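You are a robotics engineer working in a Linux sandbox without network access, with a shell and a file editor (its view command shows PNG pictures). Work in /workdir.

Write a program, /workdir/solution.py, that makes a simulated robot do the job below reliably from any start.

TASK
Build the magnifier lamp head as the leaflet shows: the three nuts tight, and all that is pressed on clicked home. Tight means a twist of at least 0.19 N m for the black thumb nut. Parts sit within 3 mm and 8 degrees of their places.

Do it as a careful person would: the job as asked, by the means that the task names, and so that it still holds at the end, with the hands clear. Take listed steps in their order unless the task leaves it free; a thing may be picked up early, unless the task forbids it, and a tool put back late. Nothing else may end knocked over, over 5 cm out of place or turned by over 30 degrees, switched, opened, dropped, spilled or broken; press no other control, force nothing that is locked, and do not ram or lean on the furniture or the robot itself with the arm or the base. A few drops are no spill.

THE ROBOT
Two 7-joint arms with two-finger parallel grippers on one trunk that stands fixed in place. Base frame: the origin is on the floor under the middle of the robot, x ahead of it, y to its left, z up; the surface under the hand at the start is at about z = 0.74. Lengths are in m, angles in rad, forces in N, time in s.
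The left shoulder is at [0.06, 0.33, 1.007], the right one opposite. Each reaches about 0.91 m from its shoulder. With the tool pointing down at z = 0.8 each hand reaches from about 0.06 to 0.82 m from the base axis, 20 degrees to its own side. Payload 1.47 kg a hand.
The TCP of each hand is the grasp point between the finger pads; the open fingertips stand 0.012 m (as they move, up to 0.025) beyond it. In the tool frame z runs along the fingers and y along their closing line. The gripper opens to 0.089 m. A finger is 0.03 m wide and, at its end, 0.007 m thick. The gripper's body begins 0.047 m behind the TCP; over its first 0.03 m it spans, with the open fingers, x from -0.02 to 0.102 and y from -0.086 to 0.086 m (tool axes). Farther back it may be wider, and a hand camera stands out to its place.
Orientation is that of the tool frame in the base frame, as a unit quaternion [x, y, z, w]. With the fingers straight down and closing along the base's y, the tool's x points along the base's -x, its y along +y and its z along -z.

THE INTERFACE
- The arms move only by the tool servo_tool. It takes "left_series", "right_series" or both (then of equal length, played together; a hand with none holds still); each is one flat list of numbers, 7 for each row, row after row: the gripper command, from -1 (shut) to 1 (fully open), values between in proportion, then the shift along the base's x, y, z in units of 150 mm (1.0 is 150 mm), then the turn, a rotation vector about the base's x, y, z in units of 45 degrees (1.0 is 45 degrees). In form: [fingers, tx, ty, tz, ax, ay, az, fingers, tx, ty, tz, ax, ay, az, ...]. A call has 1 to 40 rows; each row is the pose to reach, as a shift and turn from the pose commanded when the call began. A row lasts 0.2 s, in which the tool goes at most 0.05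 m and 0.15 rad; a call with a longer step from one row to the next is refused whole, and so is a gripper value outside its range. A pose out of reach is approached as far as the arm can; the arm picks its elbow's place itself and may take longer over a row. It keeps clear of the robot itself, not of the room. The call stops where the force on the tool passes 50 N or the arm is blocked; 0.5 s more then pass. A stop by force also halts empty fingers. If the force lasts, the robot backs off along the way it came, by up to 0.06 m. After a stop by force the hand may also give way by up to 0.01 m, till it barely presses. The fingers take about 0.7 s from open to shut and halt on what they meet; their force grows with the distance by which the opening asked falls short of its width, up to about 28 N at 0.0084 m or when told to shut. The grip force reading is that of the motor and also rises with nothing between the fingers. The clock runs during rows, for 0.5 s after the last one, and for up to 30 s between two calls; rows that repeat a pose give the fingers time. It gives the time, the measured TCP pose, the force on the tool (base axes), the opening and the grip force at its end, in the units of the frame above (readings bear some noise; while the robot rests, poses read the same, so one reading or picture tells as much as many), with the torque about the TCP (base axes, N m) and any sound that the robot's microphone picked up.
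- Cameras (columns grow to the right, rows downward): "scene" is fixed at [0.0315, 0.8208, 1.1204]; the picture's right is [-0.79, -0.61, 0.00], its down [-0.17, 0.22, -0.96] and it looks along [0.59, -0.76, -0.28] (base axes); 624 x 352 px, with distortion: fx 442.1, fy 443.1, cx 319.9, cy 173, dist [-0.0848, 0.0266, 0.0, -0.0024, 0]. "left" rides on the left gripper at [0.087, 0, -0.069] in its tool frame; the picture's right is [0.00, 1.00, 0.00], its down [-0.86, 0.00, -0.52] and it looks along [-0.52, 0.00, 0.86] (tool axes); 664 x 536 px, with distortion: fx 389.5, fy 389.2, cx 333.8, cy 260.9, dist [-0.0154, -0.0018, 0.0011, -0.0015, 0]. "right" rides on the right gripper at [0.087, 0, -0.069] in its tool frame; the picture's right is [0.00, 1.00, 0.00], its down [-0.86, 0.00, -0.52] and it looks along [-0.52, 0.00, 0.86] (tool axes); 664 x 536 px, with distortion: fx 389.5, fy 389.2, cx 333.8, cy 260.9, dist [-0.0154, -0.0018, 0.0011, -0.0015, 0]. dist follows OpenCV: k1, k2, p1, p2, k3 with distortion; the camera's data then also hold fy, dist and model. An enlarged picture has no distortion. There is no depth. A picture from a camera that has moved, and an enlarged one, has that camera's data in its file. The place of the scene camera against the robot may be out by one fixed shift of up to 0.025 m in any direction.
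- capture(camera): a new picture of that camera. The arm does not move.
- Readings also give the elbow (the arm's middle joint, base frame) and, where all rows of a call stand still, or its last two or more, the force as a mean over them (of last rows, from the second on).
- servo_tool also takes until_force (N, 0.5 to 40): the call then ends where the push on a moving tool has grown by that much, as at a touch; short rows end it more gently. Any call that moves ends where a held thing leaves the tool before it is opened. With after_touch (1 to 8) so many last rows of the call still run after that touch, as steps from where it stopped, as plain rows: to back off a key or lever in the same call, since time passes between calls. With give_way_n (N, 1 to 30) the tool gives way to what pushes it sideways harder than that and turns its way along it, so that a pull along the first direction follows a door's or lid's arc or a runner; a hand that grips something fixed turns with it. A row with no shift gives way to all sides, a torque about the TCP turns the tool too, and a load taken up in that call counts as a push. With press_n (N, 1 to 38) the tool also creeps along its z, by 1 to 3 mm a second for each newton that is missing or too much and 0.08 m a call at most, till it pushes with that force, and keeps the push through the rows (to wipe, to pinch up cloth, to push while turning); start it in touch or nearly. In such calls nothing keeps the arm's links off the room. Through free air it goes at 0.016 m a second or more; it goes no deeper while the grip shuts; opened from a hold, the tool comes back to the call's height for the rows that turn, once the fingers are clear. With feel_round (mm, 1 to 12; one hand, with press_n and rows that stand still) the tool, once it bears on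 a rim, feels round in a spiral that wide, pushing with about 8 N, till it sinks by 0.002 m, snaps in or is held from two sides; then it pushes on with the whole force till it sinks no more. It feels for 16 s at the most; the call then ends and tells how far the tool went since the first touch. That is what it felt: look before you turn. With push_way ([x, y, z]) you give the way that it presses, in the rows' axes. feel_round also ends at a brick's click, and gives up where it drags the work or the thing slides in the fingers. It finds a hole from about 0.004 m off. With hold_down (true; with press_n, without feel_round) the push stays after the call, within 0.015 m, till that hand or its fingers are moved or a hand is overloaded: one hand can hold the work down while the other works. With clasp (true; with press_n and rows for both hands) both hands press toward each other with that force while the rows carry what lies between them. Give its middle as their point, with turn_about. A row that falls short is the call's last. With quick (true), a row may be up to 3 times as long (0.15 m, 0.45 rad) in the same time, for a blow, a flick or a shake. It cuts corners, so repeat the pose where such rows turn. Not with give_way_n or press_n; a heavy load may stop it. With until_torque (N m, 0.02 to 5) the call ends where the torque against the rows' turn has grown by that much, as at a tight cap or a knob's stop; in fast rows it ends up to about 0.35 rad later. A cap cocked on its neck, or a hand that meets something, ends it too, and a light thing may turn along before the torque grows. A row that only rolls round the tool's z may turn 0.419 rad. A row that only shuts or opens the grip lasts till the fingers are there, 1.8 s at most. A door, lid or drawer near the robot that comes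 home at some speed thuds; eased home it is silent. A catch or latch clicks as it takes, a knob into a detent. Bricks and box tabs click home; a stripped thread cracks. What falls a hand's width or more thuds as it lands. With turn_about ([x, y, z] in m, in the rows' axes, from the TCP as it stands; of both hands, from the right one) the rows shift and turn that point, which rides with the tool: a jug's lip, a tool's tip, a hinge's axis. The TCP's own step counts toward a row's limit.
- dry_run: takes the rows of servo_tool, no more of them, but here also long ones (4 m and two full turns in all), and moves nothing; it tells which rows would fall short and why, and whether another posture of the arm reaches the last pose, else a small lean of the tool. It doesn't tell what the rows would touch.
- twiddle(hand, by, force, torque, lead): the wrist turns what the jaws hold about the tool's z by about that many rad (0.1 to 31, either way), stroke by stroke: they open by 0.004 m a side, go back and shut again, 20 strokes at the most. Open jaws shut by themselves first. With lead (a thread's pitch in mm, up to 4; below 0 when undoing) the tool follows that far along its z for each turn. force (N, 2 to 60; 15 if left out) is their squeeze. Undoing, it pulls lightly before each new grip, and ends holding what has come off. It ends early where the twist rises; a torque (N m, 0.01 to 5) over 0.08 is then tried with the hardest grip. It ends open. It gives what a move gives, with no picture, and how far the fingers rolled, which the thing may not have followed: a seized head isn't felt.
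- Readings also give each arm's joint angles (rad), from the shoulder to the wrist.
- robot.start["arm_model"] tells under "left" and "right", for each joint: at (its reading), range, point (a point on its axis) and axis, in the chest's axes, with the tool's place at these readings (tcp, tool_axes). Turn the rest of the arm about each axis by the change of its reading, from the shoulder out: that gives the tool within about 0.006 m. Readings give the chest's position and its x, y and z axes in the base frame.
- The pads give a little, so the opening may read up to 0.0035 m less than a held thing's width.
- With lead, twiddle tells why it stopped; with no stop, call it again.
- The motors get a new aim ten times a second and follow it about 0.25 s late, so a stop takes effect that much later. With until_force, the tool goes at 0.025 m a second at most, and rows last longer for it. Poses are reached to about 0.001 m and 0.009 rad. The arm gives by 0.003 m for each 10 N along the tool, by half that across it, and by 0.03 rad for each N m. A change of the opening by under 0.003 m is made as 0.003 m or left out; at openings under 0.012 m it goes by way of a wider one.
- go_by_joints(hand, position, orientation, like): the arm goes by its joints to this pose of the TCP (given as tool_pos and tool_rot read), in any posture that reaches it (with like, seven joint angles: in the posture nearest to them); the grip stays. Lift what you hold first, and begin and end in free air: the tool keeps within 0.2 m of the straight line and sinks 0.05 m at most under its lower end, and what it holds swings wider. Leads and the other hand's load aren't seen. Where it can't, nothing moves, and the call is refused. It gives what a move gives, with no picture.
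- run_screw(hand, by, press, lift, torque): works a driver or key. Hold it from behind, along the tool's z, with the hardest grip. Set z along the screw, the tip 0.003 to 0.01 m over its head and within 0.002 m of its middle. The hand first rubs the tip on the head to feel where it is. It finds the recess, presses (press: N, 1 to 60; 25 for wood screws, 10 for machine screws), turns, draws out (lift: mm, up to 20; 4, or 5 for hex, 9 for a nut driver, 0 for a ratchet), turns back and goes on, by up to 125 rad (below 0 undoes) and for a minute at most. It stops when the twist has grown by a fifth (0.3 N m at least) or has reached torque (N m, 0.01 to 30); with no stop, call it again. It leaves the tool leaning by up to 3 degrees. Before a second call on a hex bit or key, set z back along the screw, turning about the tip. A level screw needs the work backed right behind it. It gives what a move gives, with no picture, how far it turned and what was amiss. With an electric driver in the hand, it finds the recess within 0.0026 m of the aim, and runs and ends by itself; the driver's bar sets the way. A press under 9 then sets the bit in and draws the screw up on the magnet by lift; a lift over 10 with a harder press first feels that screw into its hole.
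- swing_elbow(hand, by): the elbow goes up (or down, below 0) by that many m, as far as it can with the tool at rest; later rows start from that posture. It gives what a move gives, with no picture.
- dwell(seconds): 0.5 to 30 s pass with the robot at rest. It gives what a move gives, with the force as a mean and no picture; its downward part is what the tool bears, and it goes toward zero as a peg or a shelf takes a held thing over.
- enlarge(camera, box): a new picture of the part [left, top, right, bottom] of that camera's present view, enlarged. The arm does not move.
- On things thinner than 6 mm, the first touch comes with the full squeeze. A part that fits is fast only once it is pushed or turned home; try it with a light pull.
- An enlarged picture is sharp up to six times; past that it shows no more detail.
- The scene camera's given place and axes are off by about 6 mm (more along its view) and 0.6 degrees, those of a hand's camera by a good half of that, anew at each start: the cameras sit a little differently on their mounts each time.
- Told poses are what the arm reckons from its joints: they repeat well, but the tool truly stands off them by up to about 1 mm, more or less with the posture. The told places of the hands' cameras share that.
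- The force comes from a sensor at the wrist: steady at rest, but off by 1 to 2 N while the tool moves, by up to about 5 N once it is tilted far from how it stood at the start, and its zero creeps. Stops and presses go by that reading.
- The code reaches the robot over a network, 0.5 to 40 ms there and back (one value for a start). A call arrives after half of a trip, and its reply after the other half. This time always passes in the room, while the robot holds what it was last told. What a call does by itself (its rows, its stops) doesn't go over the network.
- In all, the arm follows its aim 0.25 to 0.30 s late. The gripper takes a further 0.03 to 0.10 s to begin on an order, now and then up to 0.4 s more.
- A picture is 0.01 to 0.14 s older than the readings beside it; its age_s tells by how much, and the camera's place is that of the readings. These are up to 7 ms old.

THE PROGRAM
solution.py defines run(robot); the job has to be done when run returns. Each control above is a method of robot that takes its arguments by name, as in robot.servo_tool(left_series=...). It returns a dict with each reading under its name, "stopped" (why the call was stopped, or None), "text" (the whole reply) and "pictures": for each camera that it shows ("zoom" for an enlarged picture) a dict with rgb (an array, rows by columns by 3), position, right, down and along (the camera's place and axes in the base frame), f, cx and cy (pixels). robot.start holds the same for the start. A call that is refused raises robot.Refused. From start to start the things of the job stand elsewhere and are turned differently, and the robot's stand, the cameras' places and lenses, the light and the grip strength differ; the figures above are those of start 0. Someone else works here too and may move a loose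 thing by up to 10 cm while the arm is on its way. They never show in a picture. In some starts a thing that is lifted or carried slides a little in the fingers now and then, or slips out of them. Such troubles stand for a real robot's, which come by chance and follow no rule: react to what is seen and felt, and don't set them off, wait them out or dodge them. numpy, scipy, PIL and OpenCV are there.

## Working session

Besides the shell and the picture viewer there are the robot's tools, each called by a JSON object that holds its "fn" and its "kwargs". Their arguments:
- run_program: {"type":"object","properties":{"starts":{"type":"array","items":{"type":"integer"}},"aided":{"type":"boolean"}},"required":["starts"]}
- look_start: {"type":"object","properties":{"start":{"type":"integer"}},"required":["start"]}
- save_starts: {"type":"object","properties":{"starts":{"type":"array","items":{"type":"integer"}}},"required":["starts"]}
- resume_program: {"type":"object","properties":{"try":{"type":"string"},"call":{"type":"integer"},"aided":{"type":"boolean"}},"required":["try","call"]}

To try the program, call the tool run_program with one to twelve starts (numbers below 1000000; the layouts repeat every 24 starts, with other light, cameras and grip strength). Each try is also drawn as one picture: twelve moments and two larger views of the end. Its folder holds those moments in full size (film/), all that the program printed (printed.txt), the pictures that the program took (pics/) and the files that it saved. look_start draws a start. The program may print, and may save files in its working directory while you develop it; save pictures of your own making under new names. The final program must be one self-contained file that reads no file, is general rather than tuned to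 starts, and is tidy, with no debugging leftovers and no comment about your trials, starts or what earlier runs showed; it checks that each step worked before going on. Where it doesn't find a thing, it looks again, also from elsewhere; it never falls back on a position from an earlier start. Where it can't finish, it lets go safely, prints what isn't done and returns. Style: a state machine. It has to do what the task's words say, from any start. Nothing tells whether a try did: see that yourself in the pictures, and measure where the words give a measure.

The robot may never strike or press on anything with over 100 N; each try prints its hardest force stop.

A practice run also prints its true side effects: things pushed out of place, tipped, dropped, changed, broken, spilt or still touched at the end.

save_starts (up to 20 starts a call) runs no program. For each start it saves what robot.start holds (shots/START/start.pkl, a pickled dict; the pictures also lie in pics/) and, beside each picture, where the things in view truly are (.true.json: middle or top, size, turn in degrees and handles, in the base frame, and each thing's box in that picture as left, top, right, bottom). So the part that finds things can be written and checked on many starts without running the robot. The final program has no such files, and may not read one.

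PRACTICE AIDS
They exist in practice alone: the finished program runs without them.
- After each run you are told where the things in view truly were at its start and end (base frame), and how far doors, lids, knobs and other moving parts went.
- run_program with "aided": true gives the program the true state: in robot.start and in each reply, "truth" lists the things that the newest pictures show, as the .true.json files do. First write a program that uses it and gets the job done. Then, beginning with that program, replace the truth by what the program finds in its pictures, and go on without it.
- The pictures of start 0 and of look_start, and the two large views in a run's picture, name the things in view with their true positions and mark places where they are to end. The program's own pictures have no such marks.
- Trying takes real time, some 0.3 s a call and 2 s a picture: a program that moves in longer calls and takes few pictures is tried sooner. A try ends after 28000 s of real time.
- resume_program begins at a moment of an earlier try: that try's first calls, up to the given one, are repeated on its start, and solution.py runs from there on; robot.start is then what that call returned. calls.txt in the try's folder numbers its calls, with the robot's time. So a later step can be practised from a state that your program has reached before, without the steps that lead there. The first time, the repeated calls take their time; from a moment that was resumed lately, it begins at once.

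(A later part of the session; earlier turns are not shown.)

```bash
cd /workdir; cat src/d_arm.py
```

```text
# ---------------------------------------------------------------------------------------------
# The arms
# ---------------------------------------------------------------------------------------------

WIDE_OPEN = 0.0888
TRAVEL_Z = 0.862
WRIST_BEHIND = 0.2468
WRIST_ASIDE = 0.076
WRIST_RADIUS = 0.064
WRIST_REACH = 0.649
TWIST_LIMIT = 175 * DEG


class Trouble(Exception):
    """A move or a look did not come out as it had to."""


class Arm:
    """One arm with its gripper and its camera."""

    def __init__(self, robot, side, readings):
        self.robot, self.side, self.readings = robot, side, readings
        self.sign = 1 if side == "left" else -1
        chest = Pose(readings["chest position"], np.transpose(readings["chest axes"]))
        self.shoulder = chest @ readings["arm_model"][side]["point"][0]
        picture = readings["pictures"][side]
        self.camera = Camera(self.pose.inverse() @ camera_pose(picture))
        self.frame = View(picture, self.camera, self.gap)
        self.partner = None
        self.opening = WIDE_OPEN
        self.stopped = None
        self.snapped = False
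        self.at_rest = True

    def reading(self, name):
        return np.array(self.readings[f"{self.side}_{name}"], float)

    @property
    def pose(self):
        rotation = Rotation.from_quat(self.reading("tool_rot"))
        return Pose(self.reading("tool_pos"), rotation.as_matrix())

    @property
    def gap(self):
        return float(self.reading("finger_gap"))

    @property
    def force(self):
        return self.reading("contact_force")

    @property
    def twist(self):
        """The last joint's angle, counted anticlockwise from above."""
        return self.sign * float(self.reading("joint angles")[6])

    # What the arm can reach

    def wrist(self, pose):
        return pose.p - WRIST_BEHIND * pose.R[:, 2] - self.shoulder

    def slack(self, pose):
        """How much farther the arm could stretch with the tool at this pose."""
        along, out = pose.R[:, 2], self.wrist(pose)
        across = np.linalg.norm(out - (out @ along) * along)
        return WRIST_REACH - np.hypot(across - WRIST_ASIDE, out @ along)

    def neutral_yaw(self, pose):
        """About the yaw at which the last joint stands in the middle of its range."""
        forearm = heading(azimuth(self.wrist(pose))) - 0.3 * UP
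        return azimuth(turn(-lean_and_yaw(pose.R)[0]) @ forearm)

    def twist_at(self, pose):
        return wrap(lean_and_yaw(pose.R)[1] - self.neutral_yaw(pose))

    def wrist_joint(self, pose, twist):
        """Where the wrist's middle is, which lies to one side of the tool's axis."""
        return pose @ (-WRIST_ASIDE * heading(twist) - WRIST_BEHIND * UP)

    def comfort(self, pose):
        """At least 0 where the pose is in reach; 1 where it is far from all limits."""
        return min(1.0, (self.slack(pose) - 4 * MM) / 0.04,
                   (np.hypot(*self.wrist(pose)[:2]) - 0.1) / 0.1,
                   (TWIST_LIMIT - 15 * DEG - abs(self.twist_at(pose))) / (70 * DEG))

    def can_reach(self, goals):
        """Asks the robot whether the hand can travel to these poses one after the other."""
        self.partner.park()
        corners = [self.pose, self.overhead(self.pose)]
        for goal in goals:
            corners += [self.overhead(goal), goal, self.overhead(goal)]
        path = self.path(corners[:-1], stride=0.3, swing=0.8)[:40]
        try:
            reply = self.robot.dry_run(**self.series(path, self.pose))
        except self.robot.Refused:
            return False
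        return "fall short" not in reply["text"]

    # Paths

    def overhead(self, pose):
        """The nearest pose in reach at the height for travelling."""
        if pose.p[2] >= TRAVEL_Z:
            return pose
        raised = pose.at_height(TRAVEL_Z + 0.04 * (pose.R[2, 2] > -0.6))
        return raised.shifted(heading(azimuth(self.wrist(pose)))
                              * min(self.slack(raised) - min(self.slack(pose), 8 * MM), 0))

    def path(self, corners, stride=0.045, swing=0.14):
        """Poses from corner to corner, turning the way that keeps the last joint in its range."""
        poses, twist = [], self.twist
        for a, b in zip(corners, corners[1:]):
            (lean_a, yaw_a), (lean_b, yaw_b) = lean_and_yaw(a.R), lean_and_yaw(b.R)
            swivel = wrap(self.neutral_yaw(b) - self.neutral_yaw(a))
            roll = wrap(twist + yaw_b - yaw_a - swivel) - twist + swivel
            twist += roll - swivel
            count = max(np.linalg.norm(b.p - a.p) / stride,
                        np.hypot(1.2 * np.linalg.norm(lean_b - lean_a), roll) / swing, 1)
            poses += [Pose(a.p + t * (b.p - a.p),
                           turn(lean_a + t * (lean_b - lean_a)) @ attitude(yaw_a + t * roll))
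                      for t in np.linspace(0, 1, int(np.ceil(count)) + 1)[1:]]
        return poses

    def rows(self, steps):
        fingers = float(np.clip(2 * self.opening / WIDE_OPEN - 1, -1, 1))
        return {f"{self.side}_series": [float(value) for shift, rotation in steps for value in
                                        (fingers, *(shift / 0.15), *(rotation / (np.pi / 4)))]}

    def still(self, rows):
        return self.rows([(np.zeros(3), np.zeros(3))] * rows)

    def series(self, path, start):
        return self.rows([(pose.p - start.p, turn_vector(pose.R @ start.R.T)) for pose in path])

    # Moves

    def servo(self, series, **options):
        reply = self.robot.servo_tool(**series, **options)
        self.readings.update(reply)
        self.stopped, self.at_rest = reply["stopped"], False
        self.listen(reply)

    def listen(self, reply):
        heard = reply["text"].partition("heard")[2].partition("\n")[0]
        self.snapped = self.snapped or "snap" in heard or "click" in heard

    def rest(self):
        """Waits until the arm stands still, so that readings and pictures agree."""
        if not self.at_rest:
            reply = self.robot.dwell(seconds=0.5)
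            self.readings.update(reply)
            self.listen(reply)
            self.at_rest = True

    def follow(self, path, **options):
        """Runs a path in calls of at most 40 rows and less than half a turn each."""
        start = self.pose
        while path:
            turns = [np.linalg.norm(turn_vector(pose.R @ start.R.T)) for pose in path[:40]]
            count = next((i for i, angle in enumerate(turns) if angle > 2.9), len(turns))
            self.servo(self.series(path[:count], start), **options)
            if self.stopped:
                return
            start, path = path[count - 1], path[count:]

    def move(self, goal, stride=0.045, **options):
        self.follow(self.path([self.pose, goal], stride), **options)

    def shift(self, by, stride=0.045, **options):
        self.move(self.pose.shifted(by), stride, **options)

    def miss(self, goal):
        return (np.linalg.norm(goal.p - self.pose.p),
                np.linalg.norm(turn_vector(goal.R @ self.pose.R.T)))

    def expect(self, goal):
        distance, angle = self.miss(goal)
        if self.stopped or distance > 0.02 or angle > 0.1:
            raise Trouble(f"the {self.side} hand did not get where it was sent")

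    def rise(self):
        """Goes up to the height for travelling, straight up at first."""
        here = self.pose
        if here.p[2] < TRAVEL_Z - 4 * MM:
            clear = here.at_height(min(here.p[2] + 0.025, TRAVEL_Z))
            self.follow(self.path([here, clear], 0.013) + self.path([clear, self.overhead(here)]))
            self.expect(self.overhead(here))

    def travel(self, goal):
        """Up, across at a safe height, and down to the goal."""
        self.rise()
        self.move(self.overhead(goal))
        self.expect(self.overhead(goal))
        if abs(wrap(self.twist - self.twist_at(self.pose))) > 14 * DEG:
            self.readings.update(self.robot.swing_elbow(hand=self.side, by=0.15))
        if goal.p[2] < TRAVEL_Z:
            self.move(goal)
            self.expect(goal)

    def settle(self, goal, within=0.3 * MM):
        """Corrects the tool's place until it is this near to the goal, as seen from above."""
        for attempt in range(7):
            self.rest()
            off = apart(self.pose.p, goal.p) - within - attempt * 0.04 * MM
            distance, angle = self.miss(goal)
            if off < 0 and distance < within + 0.7 * MM and angle < 0.6 * DEG:
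                return
            self.move(goal)
        if distance > 3 * MM or angle > 2 * DEG:
            raise Trouble(f"the {self.side} hand does not settle")

    def approach(self, goal, stride=4 * MM):
        """Goes to a pose close to things, and stops at once if it touches any."""
        for _ in range(3):
            self.move(goal, stride, until_force=5)
            if not self.stopped:
                return
        if self.miss(goal)[0] > 1.5 * MM:
            raise Trouble(f"something is in the way of the {self.side} hand")

    def touch_down(self, depth, force):
        """Sinks by this much at the most, until the tool meets this force."""
        self.shift(-UP * depth, 1.5 * MM, until_force=force)
        self.rest()

    def unload(self):
        """Lifts the tool until it no longer presses."""
        self.shift(UP * (max(self.force[2], 0) * 0.45 * MM + 0.5 * MM))

    def grip(self, opening):
        self.opening = opening
        self.servo(self.still(1))

    def roll(self, angle, sink=0.0, pace=0.41, **options):
        """Turns the tool about its own axis; above 0 is anticlockwise as seen from above."""
        axis = self.pose.R[:, 2]
        parts = np.linspace(0, 1, int(np.ceil(abs(angle) / pace)) + 1)[1:]
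        if len(parts):
            self.servo(self.rows([(axis * sink * t, -axis * angle * t) for t in parts]), **options)

    def park(self):
        home = self.shoulder + (0.25, 0.12 * self.sign, 0.0)
        if np.linalg.norm(self.pose.p - home) > 0.02:
            twist = np.clip(self.twist, -100 * DEG, 100 * DEG)
            self.travel(Pose(home, attitude(azimuth(home - self.shoulder) + twist)))

    # Looks

    def look(self, centre=None, radius=None):
        """A picture of the whole view, or an enlarged one of a ball about this centre."""
        self.rest()
        frame = self.frame
        height, width = frame.rgb.shape[:2]
        box = np.array([0.0, 0.0, width, height])
        if centre is not None:
            point = (self.pose @ self.camera.mount @ self.camera.correction).inverse() @ centre
            half = np.minimum(frame.f * radius / point[2] * np.array([width / height, 1]),
                              box[2:] / 2)
            middle = np.clip(point[:2] / point[2] * frame.f + frame.c, half, box[2:] - half)
            box = np.concatenate([middle - half, middle + half])
        reply = self.robot.enlarge(camera=self.side, box=[int(round(edge)) for edge in box])
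        return View(reply["pictures"]["zoom"], self.camera, self.gap)

    def vantage(self, point, twist, distance):
        """A pose in reach whose tool axis runs through the point, leaning as little as it can."""
        outward = azimuth(point - self.shoulder)
        for lean in np.arange(0, 50, 4) * DEG:
            R = turn(np.cross(heading(outward), UP) * lean) @ attitude(outward + twist)
            pose = Pose(point - distance * R[:, 2], R)
            if self.slack(pose.at_height(max(pose.p[2], TRAVEL_Z))) > 12 * MM:
                break
        return pose

    def look_round(self, point, radius, distance=0.085, twists=(-115, 0, 115)):
        """Enlarged pictures of a point from several sides."""
        twists = np.multiply(twists, DEG)[::1 if self.twist < 0 else -1]
        self.rise()
        self.opening = WIDE_OPEN
        self.travel(self.vantage(point, twists[0], distance))
        views = [self.look(point, radius)]
        for step in np.diff(twists):
            self.roll(step)
            views.append(self.look(point, radius))
        return views
```

```bash
cd /workdir; cat src/g_job.py
```

```text
# ---------------------------------------------------------------------------------------------
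# The state machine
# ---------------------------------------------------------------------------------------------

RUN_DOWN_TORQUE = 0.10
TIGHT_TORQUE = 0.27
THREAD_PITCH = 1 * MM
COLLAR_TOP = 44.4
MOST_SETBACKS = 10
MOST_PICKS = 10


class State(enum.Enum):
    """Each state is worked by the method of Job with its name, which gives the next state."""
    EXPLORE = enum.auto()
    CALIBRATE = enum.auto()
    SURVEY = enum.auto()
    DRAW_NEAR = enum.auto()
    CHOOSE = enum.auto()
    INSPECT = enum.auto()
    DECIDE = enum.auto()
    PICK = enum.auto()
    SET_DOWN = enum.auto()
    ALIGN = enum.auto()
    INSERT = enum.auto()
    RUN_DOWN = enum.auto()
    TIGHTEN = enum.auto()
    PRESS = enum.auto()
    PRESS_WITH_BOTH = enum.auto()
    TICK_OFF = enum.auto()
    RECOVER = enum.auto()
    GIVE_UP = enum.auto()
    FINISH = enum.auto()
    DONE = enum.auto()


class Job:
    def __init__(self, robot):
        readings = dict(robot.start)
        self.robot = robot
        self.arms = [Arm(robot, side, readings) for side in ("left", "right")]
        self.arms[0].partner, self.arms[1].partner = self.arms[::-1]
        self.uncalibrated = list(self.arms)
        self.bench = self.planner = None
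        self.open_seats = list(LEAFLET)
        self.slack_nuts = []
        self.thing = self.plan = self.hunch = None
        self.inspector = None
        self.second_opinion = False
        self.carrying = False
        self.setbacks = self.picks = 0

    def run(self):
        state = State.EXPLORE
        while state is not State.DONE:
            try:
                state = getattr(self, state.name.lower())()
            except (Trouble, self.robot.Refused) as trouble:
                state = self.setback(state, trouble)

    def setback(self, state, trouble):
        print(f"{state.name}: {trouble}")
        self.setbacks += 1
        if state is State.FINISH and self.setbacks > MOST_SETBACKS:
            return State.DONE
        if state is State.GIVE_UP:
            return State.FINISH
        return State.GIVE_UP if self.setbacks > MOST_SETBACKS else State.RECOVER

    @property
    def seat(self):
        return self.open_seats[0]

    @property
    def target(self):
        return self.bench.housing @ self.seat.pose().p

    def use(self, arm):
        """Gives the bench to this arm; the other one gets out of its way."""
        arm.partner.park()
        self.arm = arm
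        return arm

    def nearest_arm(self, point):
        return min(self.arms, key=lambda arm: apart(point, arm.shoulder) - 0.03 * (arm is self.arm))

    # Getting to know the bench

    def explore(self):
        """Finds the housing anywhere in front of the robot."""
        for (x, y), arm in itertools.product(((0.36, 0.1), (0.25, 0.1), (0.5, 0.25)), self.arms):
            self.use(arm).travel(Pose((x, y * arm.sign, 1.05), attitude(np.pi + 0.15 * arm.sign)))
            chart = Chart((x - 0.15, -0.45), (x + 0.55, 0.45))
            for guess in chart.search([arm.look()], HOUSING, MAT_Z)[:2]:
                arm.travel(arm.vantage(guess.p, -120 * DEG * arm.sign, 0.17))
                result = find_housing([arm.look()], guess, loose=True)
                if result:
                    self.bench = Bench(level((*result.pose.p[:2], MAT_Z), result.pose.yaw))
                    self.planner = Planner(self.bench, self.arms)
                    return State.CALIBRATE
        raise Trouble("the housing is not in sight")

    def calibrate(self):
        """Learns how each camera sits on its hand, and its colour cast."""
        for arm in sorted(self.uncalibrated, key=lambda arm: arm is not self.arm):
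            self.use(arm)
            centre = self.bench.housing.p + 0.01 * UP
            aside = np.cross(UP, heading(azimuth(centre - arm.shoulder)))
            stations = [(-130, 0.17, 0.05), (-90, 0.17, -0.05), (-45, 0.10, 0), (0, 0.17, 0),
                        (50, 0.17, 0), (90, 0.10, 0), (130, 0.17, 0)]
            views = []
            for twist, distance, offset in stations[::1 if arm.twist < 0 else -1]:
                arm.travel(arm.vantage(centre + offset * aside, twist * DEG, distance))
                views.append(arm.look())
            result = calibrate(views, self.bench.housing, [])
            if result is None:
                self.bench = None
                raise Trouble(f"the {arm.side} camera does not see the housing well")
            arm.camera.correction, self.bench.housing = result
            mat = np.concatenate([view.rgb[view.painted(MAT_BLUE) > 0] for view in views])
            gains = MAT_RGB / np.median(mat, axis=0)
            arm.camera.balance = gains / gains.mean()
            self.uncalibrated.remove(arm)
        return State.SURVEY

    def survey(self):
        """Looks over the whole bench; after a setback from other places and farther round."""
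        centre = self.bench.mat[1].p if self.bench.mat else self.bench.housing.p + (0.04, 0, 0)
        swing = 25 * DEG * (0, 1, -1)[self.setbacks % 3]
        views = []
        for arm in sorted(self.arms, key=lambda arm: arm is not self.arm):
            self.use(arm)
            way = 1 if arm.twist < 0 else -1
            for offset, twist in ((0.35, -90), (0.11, -90), (0.11, 90), (0.35, 90)):
                point = centre + (-0.02, offset * arm.sign, 0)
                arm.travel(arm.vantage(point, way * twist * DEG + swing, 0.25))
                views.append(arm.look())
        if self.bench.mat is None:
            self.bench.find_mat(views)
        else:
            self.relocate(views)
        kinds = list(dict.fromkeys(seat.kind for seat in self.open_seats))
        self.bench.take_stock(views, kinds, 0.035 if self.setbacks < 2 else 0.12)
        if self.picks:
            self.hunch = Thing(self.seat.kind, self.bench.housing @ self.seat.pose())
            self.bench.things.insert(0, self.hunch)
        return State.DRAW_NEAR

    def relocate(self, views):
        """Finds the housing anew, in case that it has been moved."""
        bench = self.bench
        for guess in [bench.housing, *bench.chart(0.1).search(views, HOUSING, MAT_Z)[:2]]:
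            arm = self.use(self.nearest_arm(guess.p))
            arm.travel(arm.vantage(guess.p, 0.0, 0.15))
            near = level(guess.p, bench.housing.yaw)
            cover = [(shape, near @ bench.housing.inverse() @ at) for shape, at in bench.cover()]
            result = find_housing([arm.look()], near, cover)
            if result:
                bench.housing = level(result.pose.p, result.pose.yaw)
                return
        raise Trouble("the housing is not in sight")

    def draw_near(self):
        """Pulls the housing by its rim where a stud is too far for an upright hand."""
        bench = self.bench
        needed = self.slack_nuts or any(seat.kind is NUT for seat in self.open_seats)
        shift = self.planner.for_drawing_near() if needed else None
        if shift is None:
            return State.CHOOSE
        arm = self.use(self.nearest_arm(bench.housing.p + 10 * shift))
        arm.opening = 0.016

        def pinch():
            corner = np.array([-16, 98.8, 20.5]) * MM
            spin = azimuth(shift) - np.pi / 2
            return level(bench.housing.p, spin) @ tool_at(corner, 0.0, 4 * MM)

        arm.travel(arm.overhead(pinch()))
        bench.locate([arm.look()])
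        arm.approach(pinch().shifted(0.012 * UP))
        arm.settle(pinch().shifted(0.012 * UP), 0.6 * MM)
        arm.approach(pinch())
        arm.grip(0.0)
        arm.shift(shift * (1 + 1.5 * MM / np.linalg.norm(shift)), 3 * MM, until_force=20)
        arm.grip(0.016)
        arm.rise()
        before, bench.housing = bench.housing, bench.housing.shifted(shift)
        bench.locate([arm.look()])
        if apart(before.p, bench.housing.p) < 0.5 * np.linalg.norm(shift):
            raise Trouble("the housing did not come along")
        return State.DRAW_NEAR

    # Fetching a part

    def choose(self):
        """Takes up the next step of the leaflet."""
        if self.slack_nuts and self.seat.kind is not NUT:
            return State.TIGHTEN
        if not self.open_seats:
            return State.FINISH
        things = [thing for thing in self.bench.things if thing.kind is self.seat.kind]
        if not things:
            raise Trouble(f"no {self.seat.kind.name} is in sight")
        self.thing = min(things, key=lambda thing: (apart(thing.middle, self.target) > 0.012,
                                                    self.bench.doubts(thing)))
        self.inspector = self.nearest_arm(self.thing.middle)
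        return State.INSPECT

    def examine(self, arm, thing):
        """Learns how the thing lies; if it is not there, it is struck off the list."""
        shape = thing.kind.shape
        distance = 0.085 if shape.radius < 0.1 else 0.13
        point = thing.middle.copy()
        views = arm.look_round(point, shape.radius + 0.03, distance)
        if apart(point, self.bench.housing.p) < 0.07:
            self.bench.locate(views, [(shape, thing.pose)])
        at_seat = thing.kind is self.seat.kind and apart(point, self.target) < 0.012
        pose = self.bench.recognise(views, thing, self.seat if at_seat else None)
        if pose is None:
            self.bench.things.remove(thing)
            self.bench.phantoms.append(thing)
            return False
        thing.pose, thing.known = pose, True
        if pose.tilt < 3 * DEG:
            thing.pose = level(thing.middle - shape.middle, pose.yaw)
        return True

    def inspect(self):
        arm, thing = self.use(self.inspector), self.thing
        for other in list(self.bench.things):
            if other is not thing and not other.known and apart(other.middle, thing.middle) < 0.042:
                self.examine(arm, other)
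        if self.examine(arm, thing):
            return State.DECIDE
        if thing is self.hunch:
            return State.CHOOSE
        raise Trouble(f"the {thing.kind.name} is not where it was")

    def decide(self):
        """Decides what the part needs next."""
        thing, seat = self.thing, self.seat
        if self.bench.sits_in(thing, seat):
            down = self.bench.misfit(thing.pose, seat)[1] < seat.home + 1.2
            if seat.kind.fixing is Fixing.LAID or (seat.kind is NUT and down):
                return State.TICK_OFF
            self.picks += 1
            return self.fastening() if self.picks <= MOST_PICKS else State.GIVE_UP
        self.plan = (self.planner.to_seat(thing, seat, self.inspector)
                     or self.planner.to_rest(thing, seat))
        if self.plan is None:
            raise Trouble(f"no hand can take the {thing.kind.name}")
        if self.plan.arm is not self.inspector and not self.second_opinion:
            self.inspector, self.second_opinion = self.plan.arm, True
            return State.INSPECT
        self.second_opinion = False
        return State.PICK

    def pick(self):
        plan, thing, bench = self.plan, self.thing, self.bench
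        arm, shape = self.use(plan.arm), thing.kind.shape
        self.picks += 1
        if self.picks > MOST_PICKS:
            return State.GIVE_UP
        arm.opening = max(plan.opening, 0.045)
        hover = plan.pick.shifted(UP * 0.03)
        arm.travel(arm.overhead(hover))
        arm.approach(hover, 0.01)
        view = arm.look(thing.middle, shape.radius + 0.02)
        result = fit([view], shape, thing.pose, (3, 3, 0.3, 0.5, 0.5, 3), (3, 2, 1, 0.8, 0.8),
                     [(HOUSING, bench.housing), *bench.cover()])
        if result.share < 0.5 or apart(result.pose.p, thing.pose.p) > 2.5 * MM:
            return State.INSPECT
        arm.opening = plan.opening
        arm.settle(plan.pick.shifted(UP * 0.018), 0.7 * MM)
        arm.approach(plan.pick, 2 * MM)
        arm.settle(plan.pick, 0.4 * MM)
        arm.snapped = False
        arm.grip(0.0)
        arm.rest()
        plan.grasp = plan.grasp @ Pose((plan.pick.inverse() @ arm.pose.p) * (1, 0, 1))
        self.carrying = True
        self.feel_hold()
        arm.rise()
        self.feel_hold()
        return State.SET_DOWN if plan.rest else State.ALIGN

    def holding(self):
        return self.carrying and -3.5 * MM < self.arm.gap - self.plan.width < 2.5 * MM

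    def feel_hold(self):
        if not self.holding():
            raise Trouble(f"the {self.thing.kind.name} is not in the fingers as it should be")

    def see_hold(self):
        """Learns from a picture how the thing sits in the fingers, for it may have slid."""
        self.feel_hold()
        arm, plan, kind = self.arm, self.plan, self.thing.kind
        expected = arm.pose @ plan.grasp.inverse()
        view = arm.look(expected @ kind.shape.middle, kind.shape.radius + 0.012)
        expected = view.tool @ plan.grasp.inverse()
        freedom = (4, 1, 4, 2, 10, 2) if kind.small else (4, 4, 4, 4, 4, 4)
        result = fit([view], kind.shape, expected, freedom, (4, 3, 2, 1.5, 1, 0.7, 0.7),
                     axes=view.tool.R)
        sight = expected @ kind.shape.middle - view.camera.p
        moved = result.pose @ kind.shape.middle - expected @ kind.shape.middle
        if kind.small and np.linalg.norm(np.cross(moved, sight)) < 1.2 * MM * np.linalg.norm(sight):
            result = best_of([result, fit([view], kind.shape, expected, (0.5, 0.4, 0.5, 1, 1.5, 1),
                                          (1.5, 1, 0.7, 0.7), axes=view.tool.R)][::-1])
        if result.share < 0.45:
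            raise Trouble(f"the {kind.name} has moved in the fingers")
        plan.grasp = result.pose.inverse() @ view.tool

    def let_go(self, opening):
        self.thing.pose = self.arm.pose @ self.plan.grasp.inverse()
        self.arm.grip(opening)
        self.carrying = False

    def set_down(self):
        """Sets the thing on a free spot of the mat."""
        arm, plan, thing = self.arm, self.plan, self.thing
        arm.travel(arm.overhead(plan.rest))
        self.feel_hold()
        if self.bench.wrist_clearance(arm.wrist_joint(plan.rest, arm.twist)[None]) < 0:
            raise Trouble("the wrist would come too near the bench")
        arm.approach(plan.rest.shifted(UP * 8 * MM))
        arm.touch_down(12 * MM, 2.5)
        self.feel_hold()
        self.let_go(plan.width + 4 * MM)
        arm.grip(plan.opening)
        arm.rise()
        thing.known = not thing.kind.small
        self.inspector = min(self.arms, key=lambda other: apart(other.shoulder, thing.middle)
                             + apart(other.shoulder, self.target))
        return State.INSPECT

    # Putting a part in

    def goal(self, height):
        return self.planner.at_seat(self.seat, self.plan.spin, self.plan.grasp, height)

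    def held(self, view):
        return [(self.thing.kind.shape, view.tool @ self.plan.grasp.inverse())]

    def height(self):
        """How high the held part is in the housing, in mm."""
        return self.bench.misfit(self.arm.pose @ self.plan.grasp.inverse(), self.seat)[1]

    def align(self):
        """Brings the part over its seat, by the pictures."""
        arm, seat, kind = self.arm, self.seat, self.seat.kind
        for _ in range(3):
            arm.travel(arm.overhead(self.goal(seat.mouth)))
            self.feel_hold()
            before, view = self.bench.housing, arm.look()
            self.bench.locate([view], self.held(view))
            if apart(before.p, self.bench.housing.p) < 0.01:
                break
        arm.approach(self.goal(seat.mouth + 8), 0.01)
        self.see_hold()
        view = arm.look()
        self.bench.locate([view], self.held(view))
        goal = self.goal(seat.entered)
        if self.planner.rate(arm, goal, (self.plan.width,), self.thing, 0.0) == -np.inf:
            raise Trouble(f"the {kind.name} sits badly in the fingers")
        return State.INSERT

    def insert(self):
        """Lowers the part; where it meets the seat's rim, it feels for the way in."""
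        arm, seat, kind = self.arm, self.seat, self.seat.kind
        sturdy = kind.fixing is Fixing.PRESSED
        offsets = [0 * UP] + [radius * MM * heading((angle + 30 * radius) * DEG) for radius
                              in (1.1, 2.2) for angle in (0, 180, 60, 240, 120, 300) if not sturdy]
        start = seat.mouth + 2.5
        for offset in offsets:
            arm.approach(self.goal(start).shifted(offset), 2 * MM)
            arm.settle(self.goal(start).shifted(offset))
            self.lower()
            if sturdy and self.height() > seat.entered:
                arm.servo(arm.still(1), press_n=9, feel_round=3, push_way=[0, 0, -1])
                arm.unload()
                self.lower()
            if self.height() < seat.entered:
                self.let_go(self.plan.width + kind.letting_go)
                return self.fastening()
            start = self.height() + 2
            arm.shift(2 * MM * UP)
        raise Trouble(f"the {kind.name} does not go in")

    def lower(self):
        """Lowers the held part into its seat for as long as a light push takes it farther."""
        for _ in range(3):
            before = self.height()
            self.arm.touch_down((before - self.seat.home + 2) * MM, 3)
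            self.feel_hold()
            if self.height() < self.seat.entered or self.height() > before - 0.5:
                return

    def fastening(self):
        self.inspector = self.arm
        return {Fixing.LAID: State.INSPECT, Fixing.SCREWED: State.RUN_DOWN,
                Fixing.PRESSED: State.PRESS,
                Fixing.PRESSED_BY_BOTH: State.PRESS_WITH_BOTH}[self.seat.kind.fixing]

    def tick_off(self):
        seat = self.open_seats.pop(0)
        spin = (self.bench.housing.inverse() @ self.thing.pose).yaw
        period = 2 * np.pi / (seat.kind.symmetry or 1)
        self.bench.seated[seat] = seat.pose() @ level(yaw=round(spin / period) * period)
        self.bench.things.remove(self.thing)
        if seat.kind is NUT:
            self.slack_nuts.append(seat)
        self.setbacks = self.picks = 0
        return State.CHOOSE

    # Screwing

    def stand_over(self, seat):
        """Brings an open hand round the nut; gives the TCP's place just over the clamp's collar."""
        bench, opening = self.bench, 0.032

        def tool(side):
            centre = bench.housing @ seat.pose(COLLAR_TOP).p + UP * tip_length(opening)
            return Pose(centre, attitude(azimuth(centre - bench.housing.p) + side * np.pi / 2))

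        arms = sorted(self.arms, key=lambda arm: (arm.slack(tool(1)) < 8 * MM, arm is not self.arm))
        arm = self.use(arms[0])
        side = max((1, -1), key=lambda side: arm.comfort(tool(side)))
        arm.rise()
        arm.opening = opening
        arm.travel(arm.overhead(tool(side)))
        arm.approach(tool(side).shifted(0.018 * UP), 0.01)
        bench.locate([arm.look()])
        arm.settle(tool(side).shifted(0.013 * UP), 0.5 * MM)
        arm.touch_down(0.016, 3)
        if abs(arm.pose.p[2] - tool(side).p[2]) > 2 * MM:
            raise Trouble("the fingers do not find the clamp ring beside the nut")
        place = np.append(tool(side).p[:2], arm.pose.p[2] + tip_length(0.024) - tip_length(opening))
        arm.shift(2 * MM * UP)
        return place + 1.1 * MM * UP

    def stroke(self, place, twist, angle, torque, pace):
        """Takes the nut at this twist and turns it; gives how far, and if the torque stopped it."""
        arm = self.arm
        arm.grip(0.032)
        arm.shift(place + 1.5 * MM * UP - arm.pose.p)
        arm.roll(twist - arm.twist)
        arm.settle(Pose(place, attitude(lean_and_yaw(arm.pose.R)[1])), 0.5 * MM)
        arm.grip(0.0)
        if abs(arm.gap - 0.024) > 2 * MM:
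            raise Trouble(f"the fingers shut to {arm.gap / MM:.1f} mm instead of holding the nut")
        twist, yaw = arm.twist, arm.pose.yaw
        arm.roll(-angle, pace=pace, until_torque=torque)
        turned = twist - arm.twist
        return turned + wrap(yaw - arm.pose.yaw - turned), arm.stopped is not None

    def run_down(self):
        """Turns the nut down its stud until it meets the clamp."""
        place = self.stand_over(self.seat)
        turns = 0.0
        while turns < 10:
            lift = max(3 * MM - turns * THREAD_PITCH, 0)
            turned, stopped = self.stroke(place + lift * UP, 165 * DEG, 328 * DEG, RUN_DOWN_TORQUE,
                                          0.41)
            turns += turned / (2 * np.pi)
            if stopped:
                break
        self.arm.grip(0.032)
        self.thing.pose = self.bench.housing @ self.seat.pose(max(40.8 - turns, self.seat.home))
        self.inspector = self.arm
        return State.INSPECT

    def tighten(self):
        """Turns a nut on until it bears the torque twice without giving way."""
        place = self.stand_over(self.slack_nuts[0])
        for _ in range(12):
            turned, stopped = self.stroke(place, 30 * DEG, 60 * DEG, TIGHT_TORQUE, 0.04)
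            if stopped and turned < 6 * DEG:
                self.arm.grip(0.032)
                self.arm.rise()
                self.slack_nuts.pop(0)
                return State.CHOOSE
        raise Trouble("a nut does not get tight")

    # Pressing

    def press(self):
        """Presses the part with the fingertips until it clicks home."""
        seat, kind = self.seat, self.seat.kind
        if self.arm.snapped:
            return State.TICK_OFF
        self.arm.rise()
        arm, tool = self.planner.for_press(self.thing, seat, [self.arm, self.arm.partner])
        self.use(arm).opening = WIDE_OPEN
        arm.travel(arm.overhead(tool))
        before = self.bench.housing
        self.bench.locate([arm.look()], [(kind.shape, before @ seat.pose())])
        above = (self.bench.housing @ before.inverse() @ tool).shifted(
            UP * (seat.entered - seat.home + 3) * MM)
        arm.opening, arm.snapped = kind.straddle, False
        arm.approach(above, 0.01)
        arm.settle(above, 0.6 * MM)
        for force in (12, 22, 31, 38):
            arm.servo(arm.still(4), press_n=force, push_way=[0, 0, -1])
            if arm.snapped:
                break
        arm.unload()
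        arm.rise()
        if not arm.snapped:
            raise Trouble(f"the {kind.name} does not click home")
        return State.TICK_OFF

    def press_with_both(self):
        """Presses a wide ring home with one hand on each side of it."""
        seat, housing = self.seat, self.bench.housing
        top = seat.entered + 9 + 4
        self.arm.rise()
        for arm in sorted(self.arms, key=lambda arm: arm is not self.arm):
            arm.opening, arm.snapped = 0.0, False
            tip = housing.p + np.array([0, 92 * arm.sign, top]) * MM
            above = Pose(tip + UP * tip_length(0.0), attitude(0.0))
            arm.travel(arm.overhead(above))
            arm.approach(above, 0.01)
            arm.settle(above, 0.8 * MM)
        left, right = self.arms
        for force in (4, 9, 14, 19, 25):
            left.servo({**left.still(4), **right.still(4)}, press_n=force, push_way=[0, 0, -1])
            if left.snapped:
                break
        for arm in self.arms:
            arm.unload()
        for arm in self.arms:
            arm.rise()
        if not left.snapped:
            raise Trouble(f"the {seat.kind.name} does not click home")
        return State.TICK_OFF

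    # Setbacks and the end

    def put_away(self):
        """Empties the hand: what it still holds is set down on the mat."""
        arm, plan = self.arm, self.plan
        if self.carrying and arm.gap > 2 * MM:
            arm.rise()
            self.thing.pose = arm.pose @ plan.grasp.inverse()
            plan.release_pitch = np.clip(pitch_of(plan.grasp.R), *PITCH_RANGE)
            rest = self.planner.rest_for(plan, [arm])
            if rest is None:
                raise Trouble(f"there is no room to set the {self.thing.kind.name} down")
            arm.travel(arm.overhead(rest))
            arm.approach(rest.shifted(UP * 0.015))
            arm.touch_down(0.02, 2.5)
        self.carrying = False
        for arm in self.arms:
            if arm.pose.p[2] < TRAVEL_Z - 4 * MM:
                arm.grip(min(arm.gap + 8 * MM, WIDE_OPEN) if arm.gap > 2 * MM else 0.0)
                arm.rise()
            arm.opening = WIDE_OPEN

    def recover(self):
        self.put_away()
        if self.bench is None:
            return State.EXPLORE
        return State.CALIBRATE

    def give_up(self):
        self.put_away()
        return State.FINISH

    def finish(self):
        for arm in self.arms:
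            arm.park()
        return State.DONE

    def report(self):
        missing = [f"{seat.kind.name} not fitted" for seat in self.open_seats]
        missing += ["thumb nut not tight"] * len(self.slack_nuts)
        print("Not done: " + ", ".join(missing) if missing else "The lamp head is built.")


def run(robot):
    job = Job(robot)
    job.run()
    job.report()
```

```bash
cd /workdir; cat src/e_bench.py src/f_plans.py
```

```text
# ---------------------------------------------------------------------------------------------
# What is known of the bench
# ---------------------------------------------------------------------------------------------

@dataclass(eq=False)
class Thing:
    """A loose part.  Until it has been seen from near by, only its middle may be known."""
    kind: Kind
    pose: Pose
    known: bool = True

    @property
    def middle(self):
        return self.pose @ self.kind.shape.middle

    def obstacle(self):
        if self.known:
            return self.kind.shape, self.pose
        radius = self.kind.shape.radius / MM
        return Shape([Tube(0, radius + 1, -10, 1.6 * radius)]), self.pose.at_height(MAT_Z)


class Bench:
    """The mat, the leaflet behind it, the housing with what sits in it, and the loose parts."""

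    def __init__(self, housing):
        self.housing = housing
        self.seated = {}
        self.things = []
        self.phantoms = []
        self.mat = self.leaflet = self.table = None

    def cover(self):
        """The shapes and poses of the parts that sit in the housing."""
        return [(seat.kind.shape, self.housing @ pose) for seat, pose in self.seated.items()]

    def obstacles(self, but=None):
        return [self.leaflet, (HOUSING, self.housing), *self.cover(),
                *(thing.obstacle() for thing in self.things if thing is not but)]

    def above_ground(self, points):
        shape, pose = self.mat
        return np.minimum(points[..., 2] - TABLE_Z, shape.distance(pose.inverse() @ points))

    def room(self, points, but=None, enough=0.01):
        """How far each point is from the nearest obstacle, up to what is enough."""
        room = np.full(len(points), enough)
        for shape, pose in self.obstacles(but):
            near = np.linalg.norm(points - pose @ shape.middle, axis=1) < shape.radius + enough
            if near.any():
                room[near] = np.minimum(room[near], shape.distance(pose.inverse() @ points[near]))
        return room

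    def clearance(self, points, but=None):
        """The least distance from the obstacles; below 0 also for points that graze the ground."""
        if self.above_ground(points).min() < 1 * MM:
            return -1 * MM
        return self.room(points, but).min()

    def wrist_clearance(self, middles):
        table = self.table.distance(self.mat[1].inverse() @ middles)
        return min(table.min(), self.room(middles, enough=0.1).min()) - WRIST_RADIUS

    def free_spots(self, thing):
        """Places on the mat with room for the thing, and how much room there is to spare."""
        (shape, pose), radius = self.mat, thing.kind.shape.radius
        half = shape.solids[0].high[:2] - min(radius + 0.01, 0.07)
        grid = itertools.product(*(np.linspace(-h, h, int(h / 0.01)) for h in half), [4 * MM])
        spots = pose @ np.array(list(grid))
        spare = self.room(spots, thing, radius + 0.045) - radius
        free = (spare > (0.022 if thing.kind.small else 0.004)) & (
            np.linalg.norm(spots - self.housing.p, axis=1) > 0.1)
        return spots[free] - 4 * MM * UP, spare[free]

    def misfit(self, pose, seat):
        """How far a part at this pose is beside its seat, how high it is in mm, and its tilt."""
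        inside = self.housing.inverse() @ pose
        return apart(inside.p, seat.pose().p), inside.p[2] / MM, inside.tilt

    def sits_in(self, thing, seat):
        beside, height, tilt = self.misfit(thing.pose, seat)
        return beside < 2.5 * MM and height < seat.entered and tilt < seat.kind.tilt_allowed

    def find_mat(self, views):
        chart = Chart(self.housing.p[:2] - (0.3, 0.55), self.housing.p[:2] + (0.35, 0.55))
        blue = chart.blend(views, MAT_Z, [view.painted(MAT_BLUE) for view in views]) > 0.5
        blue = cv2.morphologyEx(blue.astype(np.uint8), cv2.MORPH_OPEN, np.ones((7, 7)))
        borders = cv2.findContours(blue, cv2.RETR_EXTERNAL, cv2.CHAIN_APPROX_NONE)[0]
        borders = [border for border in borders if cv2.contourArea(border) * chart.CELL ** 2 > 0.01]
        if not borders:
            raise Trouble("the mat is not in sight")
        cells = np.concatenate(borders)[:, 0]
        axes = level(yaw=wrap(cv2.minAreaRect(cells)[2] * DEG, np.pi / 2))
        points = (chart.points(MAT_Z)[cells[:, 1], cells[:, 0]] @ axes.R)[:, :2]
        low, high = (np.array([np.median(row[abs(row - end(row)) < 7 * MM]) for row in points.T])
                     for end in (np.min, np.max))
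        self.lay_out(axes @ Pose((*(low + high) / 2, MAT_Z)), *((high - low) / 2 / MM + 1))

    def lay_out(self, pose, x, y):
        """Notes the mat, and what the arms keep out of: the leaflet and the neighbours' places."""
        self.mat = Shape([Block((-x, -y, -20), (x, y, 0))]), pose
        self.table = Shape([Block((-x - 60, -y - 50, -100), (x + 300, y + 50, 0)),
                            *(Block((-x - 100, side * (y + 50), -100), (x + 300, side * 1000, 70))
                              for side in (1, -1))])
        self.leaflet = (Shape([Block((0, -240, -150), (300, 240, 0))]),
                        pose @ Pose((x * MM + 0.012, 0, TABLE_Z - MAT_Z), turn((0, -52 * DEG, 0))))

    def chart(self, margin):
        shape, pose = self.mat
        half = shape.solids[0].high[:2] + margin
        return Chart(pose.p[:2] - half, pose.p[:2] + half)

    def find_small(self, views, kind, margin):
        """Patches of the kind's colour, the likeliest first."""
        chart, z = self.chart(margin), MAT_Z + 5 * MM
        score = chart.blend(views, z, [view.painted(kind.paint) for view in views])
        score = cv2.GaussianBlur(score, (0, 0), 5 * MM / chart.CELL)
        within = np.linalg.norm(chart.points(MAT_Z) - self.housing.p, axis=-1) < 0.11
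        places = [np.append(place, z) for place, _ in
                  chart.peaks(np.where(within, 0.5 * score, score), 0.22, 0.02, most=10)]
        alike = [(shape, pose) for shape, pose in self.obstacles() if shape in
                 [other.shape for other in KINDS if other.paint == kind.paint]]
        return [Thing(kind, Pose(place - kind.shape.middle), known=False) for place in places
                if all(shape.distance(pose.inverse() @ np.append(place[:2], pose.p[2] + 5 * MM))
                       > 8 * MM for shape, pose in alike)]

    def find_large(self, views, kind, chart):
        yaws = np.arange(36 if kind.symmetry == 2 else 1) * 5 * DEG
        poses = [pose for pose in chart.search(views, kind.shape, MAT_Z, yaws)
                 if apart(pose.p, self.housing.p) > 0.03]
        result = recognise_large(views, kind, poses, [(HOUSING, self.housing), *self.cover()])
        return [Thing(kind, result.pose)] if result and result.share > 0.3 else []

    def take_stock(self, views, kinds, margin):
        """Lists the loose parts of these kinds, on the mat and up to a margin round it."""
        self.things = []
        for kind in sorted(kinds, key=lambda kind: kind.small):
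            self.things += (self.find_small(views, kind, margin) if kind.small else
                            self.find_large(views, kind, self.chart(margin + 0.1)))

    def doubts(self, thing):
        """How often such a thing has been looked for there in vain."""
        return sum(other.kind is thing.kind and apart(other.middle, thing.middle) < 0.012
                   for other in self.phantoms)

    def in_seat(self, views, seat):
        """Fits of the seat's part, at the heights at which it may sit or hang in the seat."""
        kind, cover = seat.kind, [(HOUSING, self.housing), *self.cover()]
        heights = np.arange(seat.home, seat.mouth + 2, 3)
        fits = [fit(views, kind.shape, self.housing @ seat.pose(height), (2, 2, 3, 4, 4, 3),
                    (3, 2, 1.5, 1, 0.8, 0.7), cover) for height in heights]
        return [result for result in fits if paint_share(views, kind, result.pose) > 0.5]

    def recognise(self, views, thing, seat=None):
        """The thing's pose in pictures from near by, or None if it is not there."""
        kind, cover = thing.kind, [(HOUSING, self.housing), *self.cover()]
        fits = self.in_seat(views, seat) if seat else []
        if thing.known and not seat:
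            fits.append(fit(views, kind.shape, thing.pose, (5, 5, 5, 6, 6, 8),
                            (4, 3, 2, 1.5, 1, 0.8, 0.7), cover))
        if kind.small:
            fits.append(recognise_small(views, kind, thing.middle, cover))
        elif not fits or best_of(fits).share < 0.75:
            span = kind.shape.radius + 0.03
            chart = Chart(thing.middle[:2] - span, thing.middle[:2] + span)
            yaws = np.arange(36 if kind.symmetry == 2 else 1) * 5 * DEG
            poses = chart.search(views, kind.shape, max(thing.pose.p[2], MAT_Z), yaws)
            fits.append(recognise_large(views, kind, poses[:3], cover))
        best = best_of(filter(None, fits))
        return best.pose if best and best.share > 0.6 and best.matched > 50 else None

    def locate(self, views, held=()):
        """Brings the housing's pose up to date from pictures taken over it."""
        cover = [*self.cover(), *held]
        result = fit(views, HOUSING, self.housing, (5, 5, 1.5, 0.2, 0.2, 5),
                     (3, 2, 1.5, 1, 0.8, 0.8), cover)
        if result.share < 0.62:
            result = find_housing(views, self.housing, self.cover(), radius=0.12)
            if result is None:
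                raise Trouble("the housing is not in sight")
        self.housing = level(result.pose.p, result.pose.yaw)


# ---------------------------------------------------------------------------------------------
# The choice of grasps
# ---------------------------------------------------------------------------------------------

SPINS = np.arange(24) * 15 * DEG
PITCH_RANGE = -12 * DEG, 72 * DEG
TOPPLE_LIMIT = 24 * DEG
TOOL_BODY = Shape([Block((-20, -50, -77), (20, 50, -47)), Block((-32, -50, -120), (35, 50, -77)),
                   Block((60, -25, -95), (105, 25, -47)), Block((-57, -25, -120), (-31, 25, -78)),
                   *(Tube(0, 48, z - 30, z) for z in range(-120, -300, -30))])


@functools.lru_cache(maxsize=None)
def tool_points(*gaps):
    """Points all over the tool, with its fingers at each of these openings."""
    return np.concatenate([TOOL_BODY.skin(16 * MM),
                           *(block.skin(max(4 * MM, (block.high - block.low).min() / 2))
                             for gap in gaps for block in fingers(gap).solids)])


def tool_at(corner, pitch, gap):
    """The tool's pose with the low corner of its fingertips at this point."""
    R = attitude(0.0, pitch)
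    return Pose(corner - R @ (-16 * MM, 0, tip_length(gap)), R)


@dataclass
class Plan:
    """How an arm takes a thing, and where it brings it: to the seat, or else to a rest."""
    arm: Arm
    thing: Thing
    grasp: Pose
    width: float
    opening: float
    merit: float
    spin: float = None
    release_pitch: float = 0.0
    rest: Pose = None

    @property
    def pick(self):
        """The tool's pose at the thing; it leans a little where the arm is too short otherwise."""
        tool = self.thing.pose @ self.grasp
        lean = np.clip((7 * MM - self.arm.slack(tool)) / WRIST_BEHIND, 0, 5 * DEG)
        if self.thing.kind.small or not lean:
            return tool
        tip = tool @ (UP * tip_length(self.width))
        R = turn(np.cross(heading(azimuth(self.arm.wrist(tool))), UP) * lean)
        return Pose(tip + R @ (tool.p - tip), R @ tool.R)


def shortlist(plans):
    """The best few plans of each arm, best first."""
    tried = collections.Counter()
    for plan in sorted(plans, key=lambda plan: -plan.merit):
        tried[plan.arm] += 1
        if tried[plan.arm] <= 6:
            yield plan


class Planner:
    def __init__(self, bench, arms):
        self.bench, self.arms = bench, arms

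    def rate(self, arm, tool, gaps, but=None, least=1 * MM):
        """From 0 to 2 for a pose in reach and clear of things, else minus infinity."""
        comfort = arm.comfort(tool)
        if comfort < 0:
            return -np.inf
        twists = arm.twist_at(tool) + DEG * np.array([-30, 0, 30])
        if tool.R[2, 2] > -0.75 and self.bench.wrist_clearance(
                np.array([arm.wrist_joint(tool, twist) for twist in twists])) < 0:
            return -np.inf
        clearance = self.bench.clearance(tool @ tool_points(*gaps), but)
        return comfort + min(clearance / (5 * MM), 1) if clearance >= least else -np.inf

    def at_seat(self, seat, spin, grasp, height):
        return self.bench.housing @ seat.pose(height) @ level(yaw=spin) @ grasp

    def seatings(self, arm, seat, thing):
        """For each of the kind's grips: its grasp, its width, and its rating at each spin."""
        kind = seat.kind
        for pitch, *corner in kind.grips:
            width, point = kind.body.reach(corner)
            grasp = tool_at(point, pitch * DEG, width)
            spins = SPINS[::12] if kind.symmetry == 2 else SPINS
            ratings = {spin: self.rate(arm, self.at_seat(seat, spin, grasp, seat.clear_at),
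                                       (width, width + kind.letting_go), thing) - pitch / 50
                       for spin in spins}
            yield grasp, width, {spin: r for spin, r in ratings.items() if r > -np.inf}

    def to_seat(self, thing, seat, favourite):
        """The best plan that takes a standing thing straight to its seat, if there is one."""
        kind, plans = thing.kind, []
        if thing.pose.tilt > 6 * DEG:
            return None
        for arm in self.arms:
            for grasp, width, seatings in self.seatings(arm, seat, thing):
                spins = SPINS[::12] if kind.symmetry == 2 else SPINS
                for spin in spins if seatings else ():
                    plan = Plan(arm, thing, level(yaw=spin) @ grasp, width, width + 11 * MM, 0.0)
                    pick = plan.pick
                    rating = self.rate(arm, pick, (width, plan.opening), thing, 1.5 * MM)
                    options = [
                        (there - 0.25 * abs(arm.twist_at(pick) - arm.twist_at(
                            self.at_seat(seat, other, grasp, seat.entered))), other - spin)
                        for other, there in seatings.items() if rating > -np.inf
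                        if not kind.symmetry or abs(wrap((other - spin) * kind.symmetry)) < 0.01]
                    if options:
                        there, plan.spin = max(options)
                        plan.merit = rating + there + arm.slack(pick) + 0.7 * (arm is favourite)
                        plans.append(plan)
        return next((plan for plan in shortlist(plans) if plan.arm.can_reach(
            [plan.pick, self.at_seat(seat, plan.spin, plan.grasp, seat.entered)])), None)

    def loose_grasps(self, thing):
        """Grasps from which the thing can be set down again, rated higher if it then stands."""
        shape, up = thing.kind.shape, thing.pose.R[2]
        aside, deep = (grid.ravel() * MM for grid in
                       np.meshgrid(np.arange(-15, 16, 2.5), np.arange(-4, 14, 1.0)))
        shifts = np.column_stack([aside, 0 * aside, deep])
        holds = [hold for hold in thing.kind.body.holds(up) if abs(hold.axis @ up) < 0.4]
        for hold, sign, pitch in itertools.product(holds, (1, -1), (-10, -5, 0, 5, 12, 22, 35)):
            y = sign * hold.axis
            down = np.cross(y, np.cross(y, up))
            z = turn(y * pitch * DEG) @ down / np.linalg.norm(down)
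            tip = UP * tip_length(hold.width)
            R = np.transpose([np.cross(y, z), y, z])
            base = Pose(hold.contacts.mean(axis=0) - R @ tip, R)
            inside = base.inverse() @ hold.contacts - tip - shifts[:, None]
            touching = (abs(inside[..., 0]) < 15 * MM) & (inside[..., 2] < -2 * MM)
            cover = touching.mean(axis=1)
            depth = -(inside[..., 2] * touching).sum(axis=1) / np.maximum(touching.sum(axis=1), 1)
            ends = np.array([tip + (x * MM, side * (hold.width / 2 + out * MM), 0) for side in (1, -1)
                             for x in range(-16, 17, 4) for out in (0, 12)])
            height = self.bench.above_ground(thing.pose @ base @ (ends + shifts[:, None])).min(axis=1)
            merits = (np.minimum(cover / 0.6, 1) + np.minimum(depth / (12 * MM), 0.5)
                      + np.minimum(height / (8 * MM), 0.3) - abs(aside) / 0.05 - abs(pitch) / 100)
            for quarters in (0, 1, -1) if abs(y[2]) < 0.5 else (None,):
                wanted = pitch * DEG if quarters is None else wrap(pitch_of(R) - quarters * 90 * DEG)
                release = np.clip(wanted, *PITCH_RANGE)
                upward = attitude(0.0, release)[2]
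                foot = (base.inverse() @ shape.points @ upward).min() - shifts @ upward
                usable = ((cover > 0.15) & (height > 1.8 * MM)
                          & ((tool_points(hold.width) @ upward).min() - foot > 2 * MM))
                if abs(wanted - release) < TOPPLE_LIMIT and usable.any():
                    rated = np.where(usable, merits, -np.inf) - abs(wanted - release) * 2
                    for side in (aside < -5 * MM, abs(aside) <= 5 * MM, aside > 5 * MM):
                        best = np.where(side, rated, -np.inf).argmax()
                        if side[best] and usable[best]:
                            yield (quarters == 0, rated[best], base @ Pose(shifts[best]),
                                   hold.width, release)

    def to_rest(self, thing, seat):
        """The best plan that sets the thing down where and how it is easier to take."""
        finishers = [arm for arm in self.arms
                     if any(ratings for *_, ratings in self.seatings(arm, seat, thing))]
        grasps = sorted(self.loose_grasps(thing), key=lambda grasp: grasp[:2], reverse=True)
        for _, alike in itertools.groupby(grasps, key=lambda grasp: grasp[0]):
            plans = []
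            for (_, merit, grasp, width, release), arm in itertools.product(alike, self.arms):
                plan = Plan(arm, thing, grasp, width, width + 10 * MM, merit, release_pitch=release)
                plan.merit += self.rate(arm, plan.pick, (width, plan.opening), thing, 1.5 * MM) / 2
                if plan.merit > -np.inf:
                    plans.append(plan)
                if len(plans) == 60:
                    break
            for plan in shortlist(plans):
                if plan.arm.can_reach([plan.pick]):
                    plan.rest = self.rest_for(plan, finishers, [plan.pick])
                    if plan.rest:
                        return plan
        return None

    def rest_for(self, plan, finishers, before=()):
        """A pose of the tool that sets the thing on a free spot within the finishers' reach."""
        arm, thing, shape = plan.arm, plan.thing, plan.thing.kind.shape
        spots, spare = self.bench.free_spots(thing)
        stretch = np.min([np.linalg.norm((spots - other.shoulder)[:, :2], axis=1)
                          for other in finishers or [arm]], axis=0)
        cost = (np.linalg.norm(spots - thing.middle, axis=1) - 5 * spare
                + 5 * np.maximum(stretch - 0.62, 0) + 5 * np.maximum(0.3 - stretch, 0))
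        twist, asked, choices = arm.twist_at(plan.pick), 0, []
        for index in np.argsort(cost)[:150]:
            if any(apart(spots[index], other) < 0.03 for other in choices):
                continue
            choices.append(spots[index])
            options = []
            for yaw in SPINS:
                tool = Pose(R=attitude(yaw, plan.release_pitch))
                held = tool @ plan.grasp.inverse()
                tool.p = (spots[index] - (held @ shape.middle) * (1, 1, 0)
                          - UP * (held @ shape.points)[:, 2].min())
                outward = heading(azimuth(spots[index] - arm.shoulder))
                rating = self.rate(arm, tool, (plan.width, plan.opening), thing, 4 * MM)
                options.append((rating - 0.15 * abs(arm.twist_at(tool) - twist)
                                + 0.7 * held.R[:, 2] @ outward, yaw, tool))
            for rating, _, tool in sorted(options, reverse=True)[:9:4]:
                if rating > 0.5:
                    if arm.can_reach([*before, tool]):
                        return tool
                    asked += 1
            if asked > 8:
                break
        return None

    def for_press(self, thing, seat, arms):
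        """An arm, and its pose with the fingertips on the seated part's top."""
        kind, options = seat.kind, []
        top = UP * kind.shape.solids[0].lid()[0, 2]
        for arm, pitch, spin in itertools.product(arms, (0, 12, 24, 36), SPINS):
            corner = top - (0 if pitch else 16 * MM, 0, 0)
            tool = self.at_seat(seat, spin, tool_at(corner, pitch * DEG, kind.straddle), seat.home)
            rating = self.rate(arm, tool, (kind.straddle,), thing, 2 * MM)
            options.append((rating - pitch / 30 - 0.1 * abs(arm.twist_at(tool) - arm.twist)
                            + 0.5 * (arm is arms[0]), len(options), arm, tool))
        for rating, _, arm, tool in sorted(options, reverse=True)[:8]:
            if rating > -np.inf and arm.can_reach([tool]):
                return arm, tool
        raise Trouble(f"no hand can press the {kind.name} home")

    def for_drawing_near(self):
        """The least shift of the housing that lets a hand stand upright over each stud."""
        housing = self.bench.housing
        studs = [housing @ seat.pose(70).p for seat in LEAFLET if seat.kind is NUT]
        others = [thing.obstacle() for thing in self.bench.things]
        options = []
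        for length, angle in itertools.product(np.arange(0, 42, 2) * MM, SPINS):
            shift = length * heading(angle)
            slack = min(max(arm.slack(Pose(stud + shift, attitude(0.0))) for arm in self.arms)
                        for stud in studs)
            if slack > (12 * MM if length else 8 * MM):
                if not length:
                    return None
                skin = housing.shifted(shift) @ HOUSING.skin(0.015)
                room = min((shape.distance(pose.inverse() @ skin).min() for shape, pose in others),
                           default=1)
                options.append((length - 3 * min(room, 4 * MM), angle, shift))
        if not options:
            raise Trouble("the housing is out of reach")
        return min(options)[2]
```

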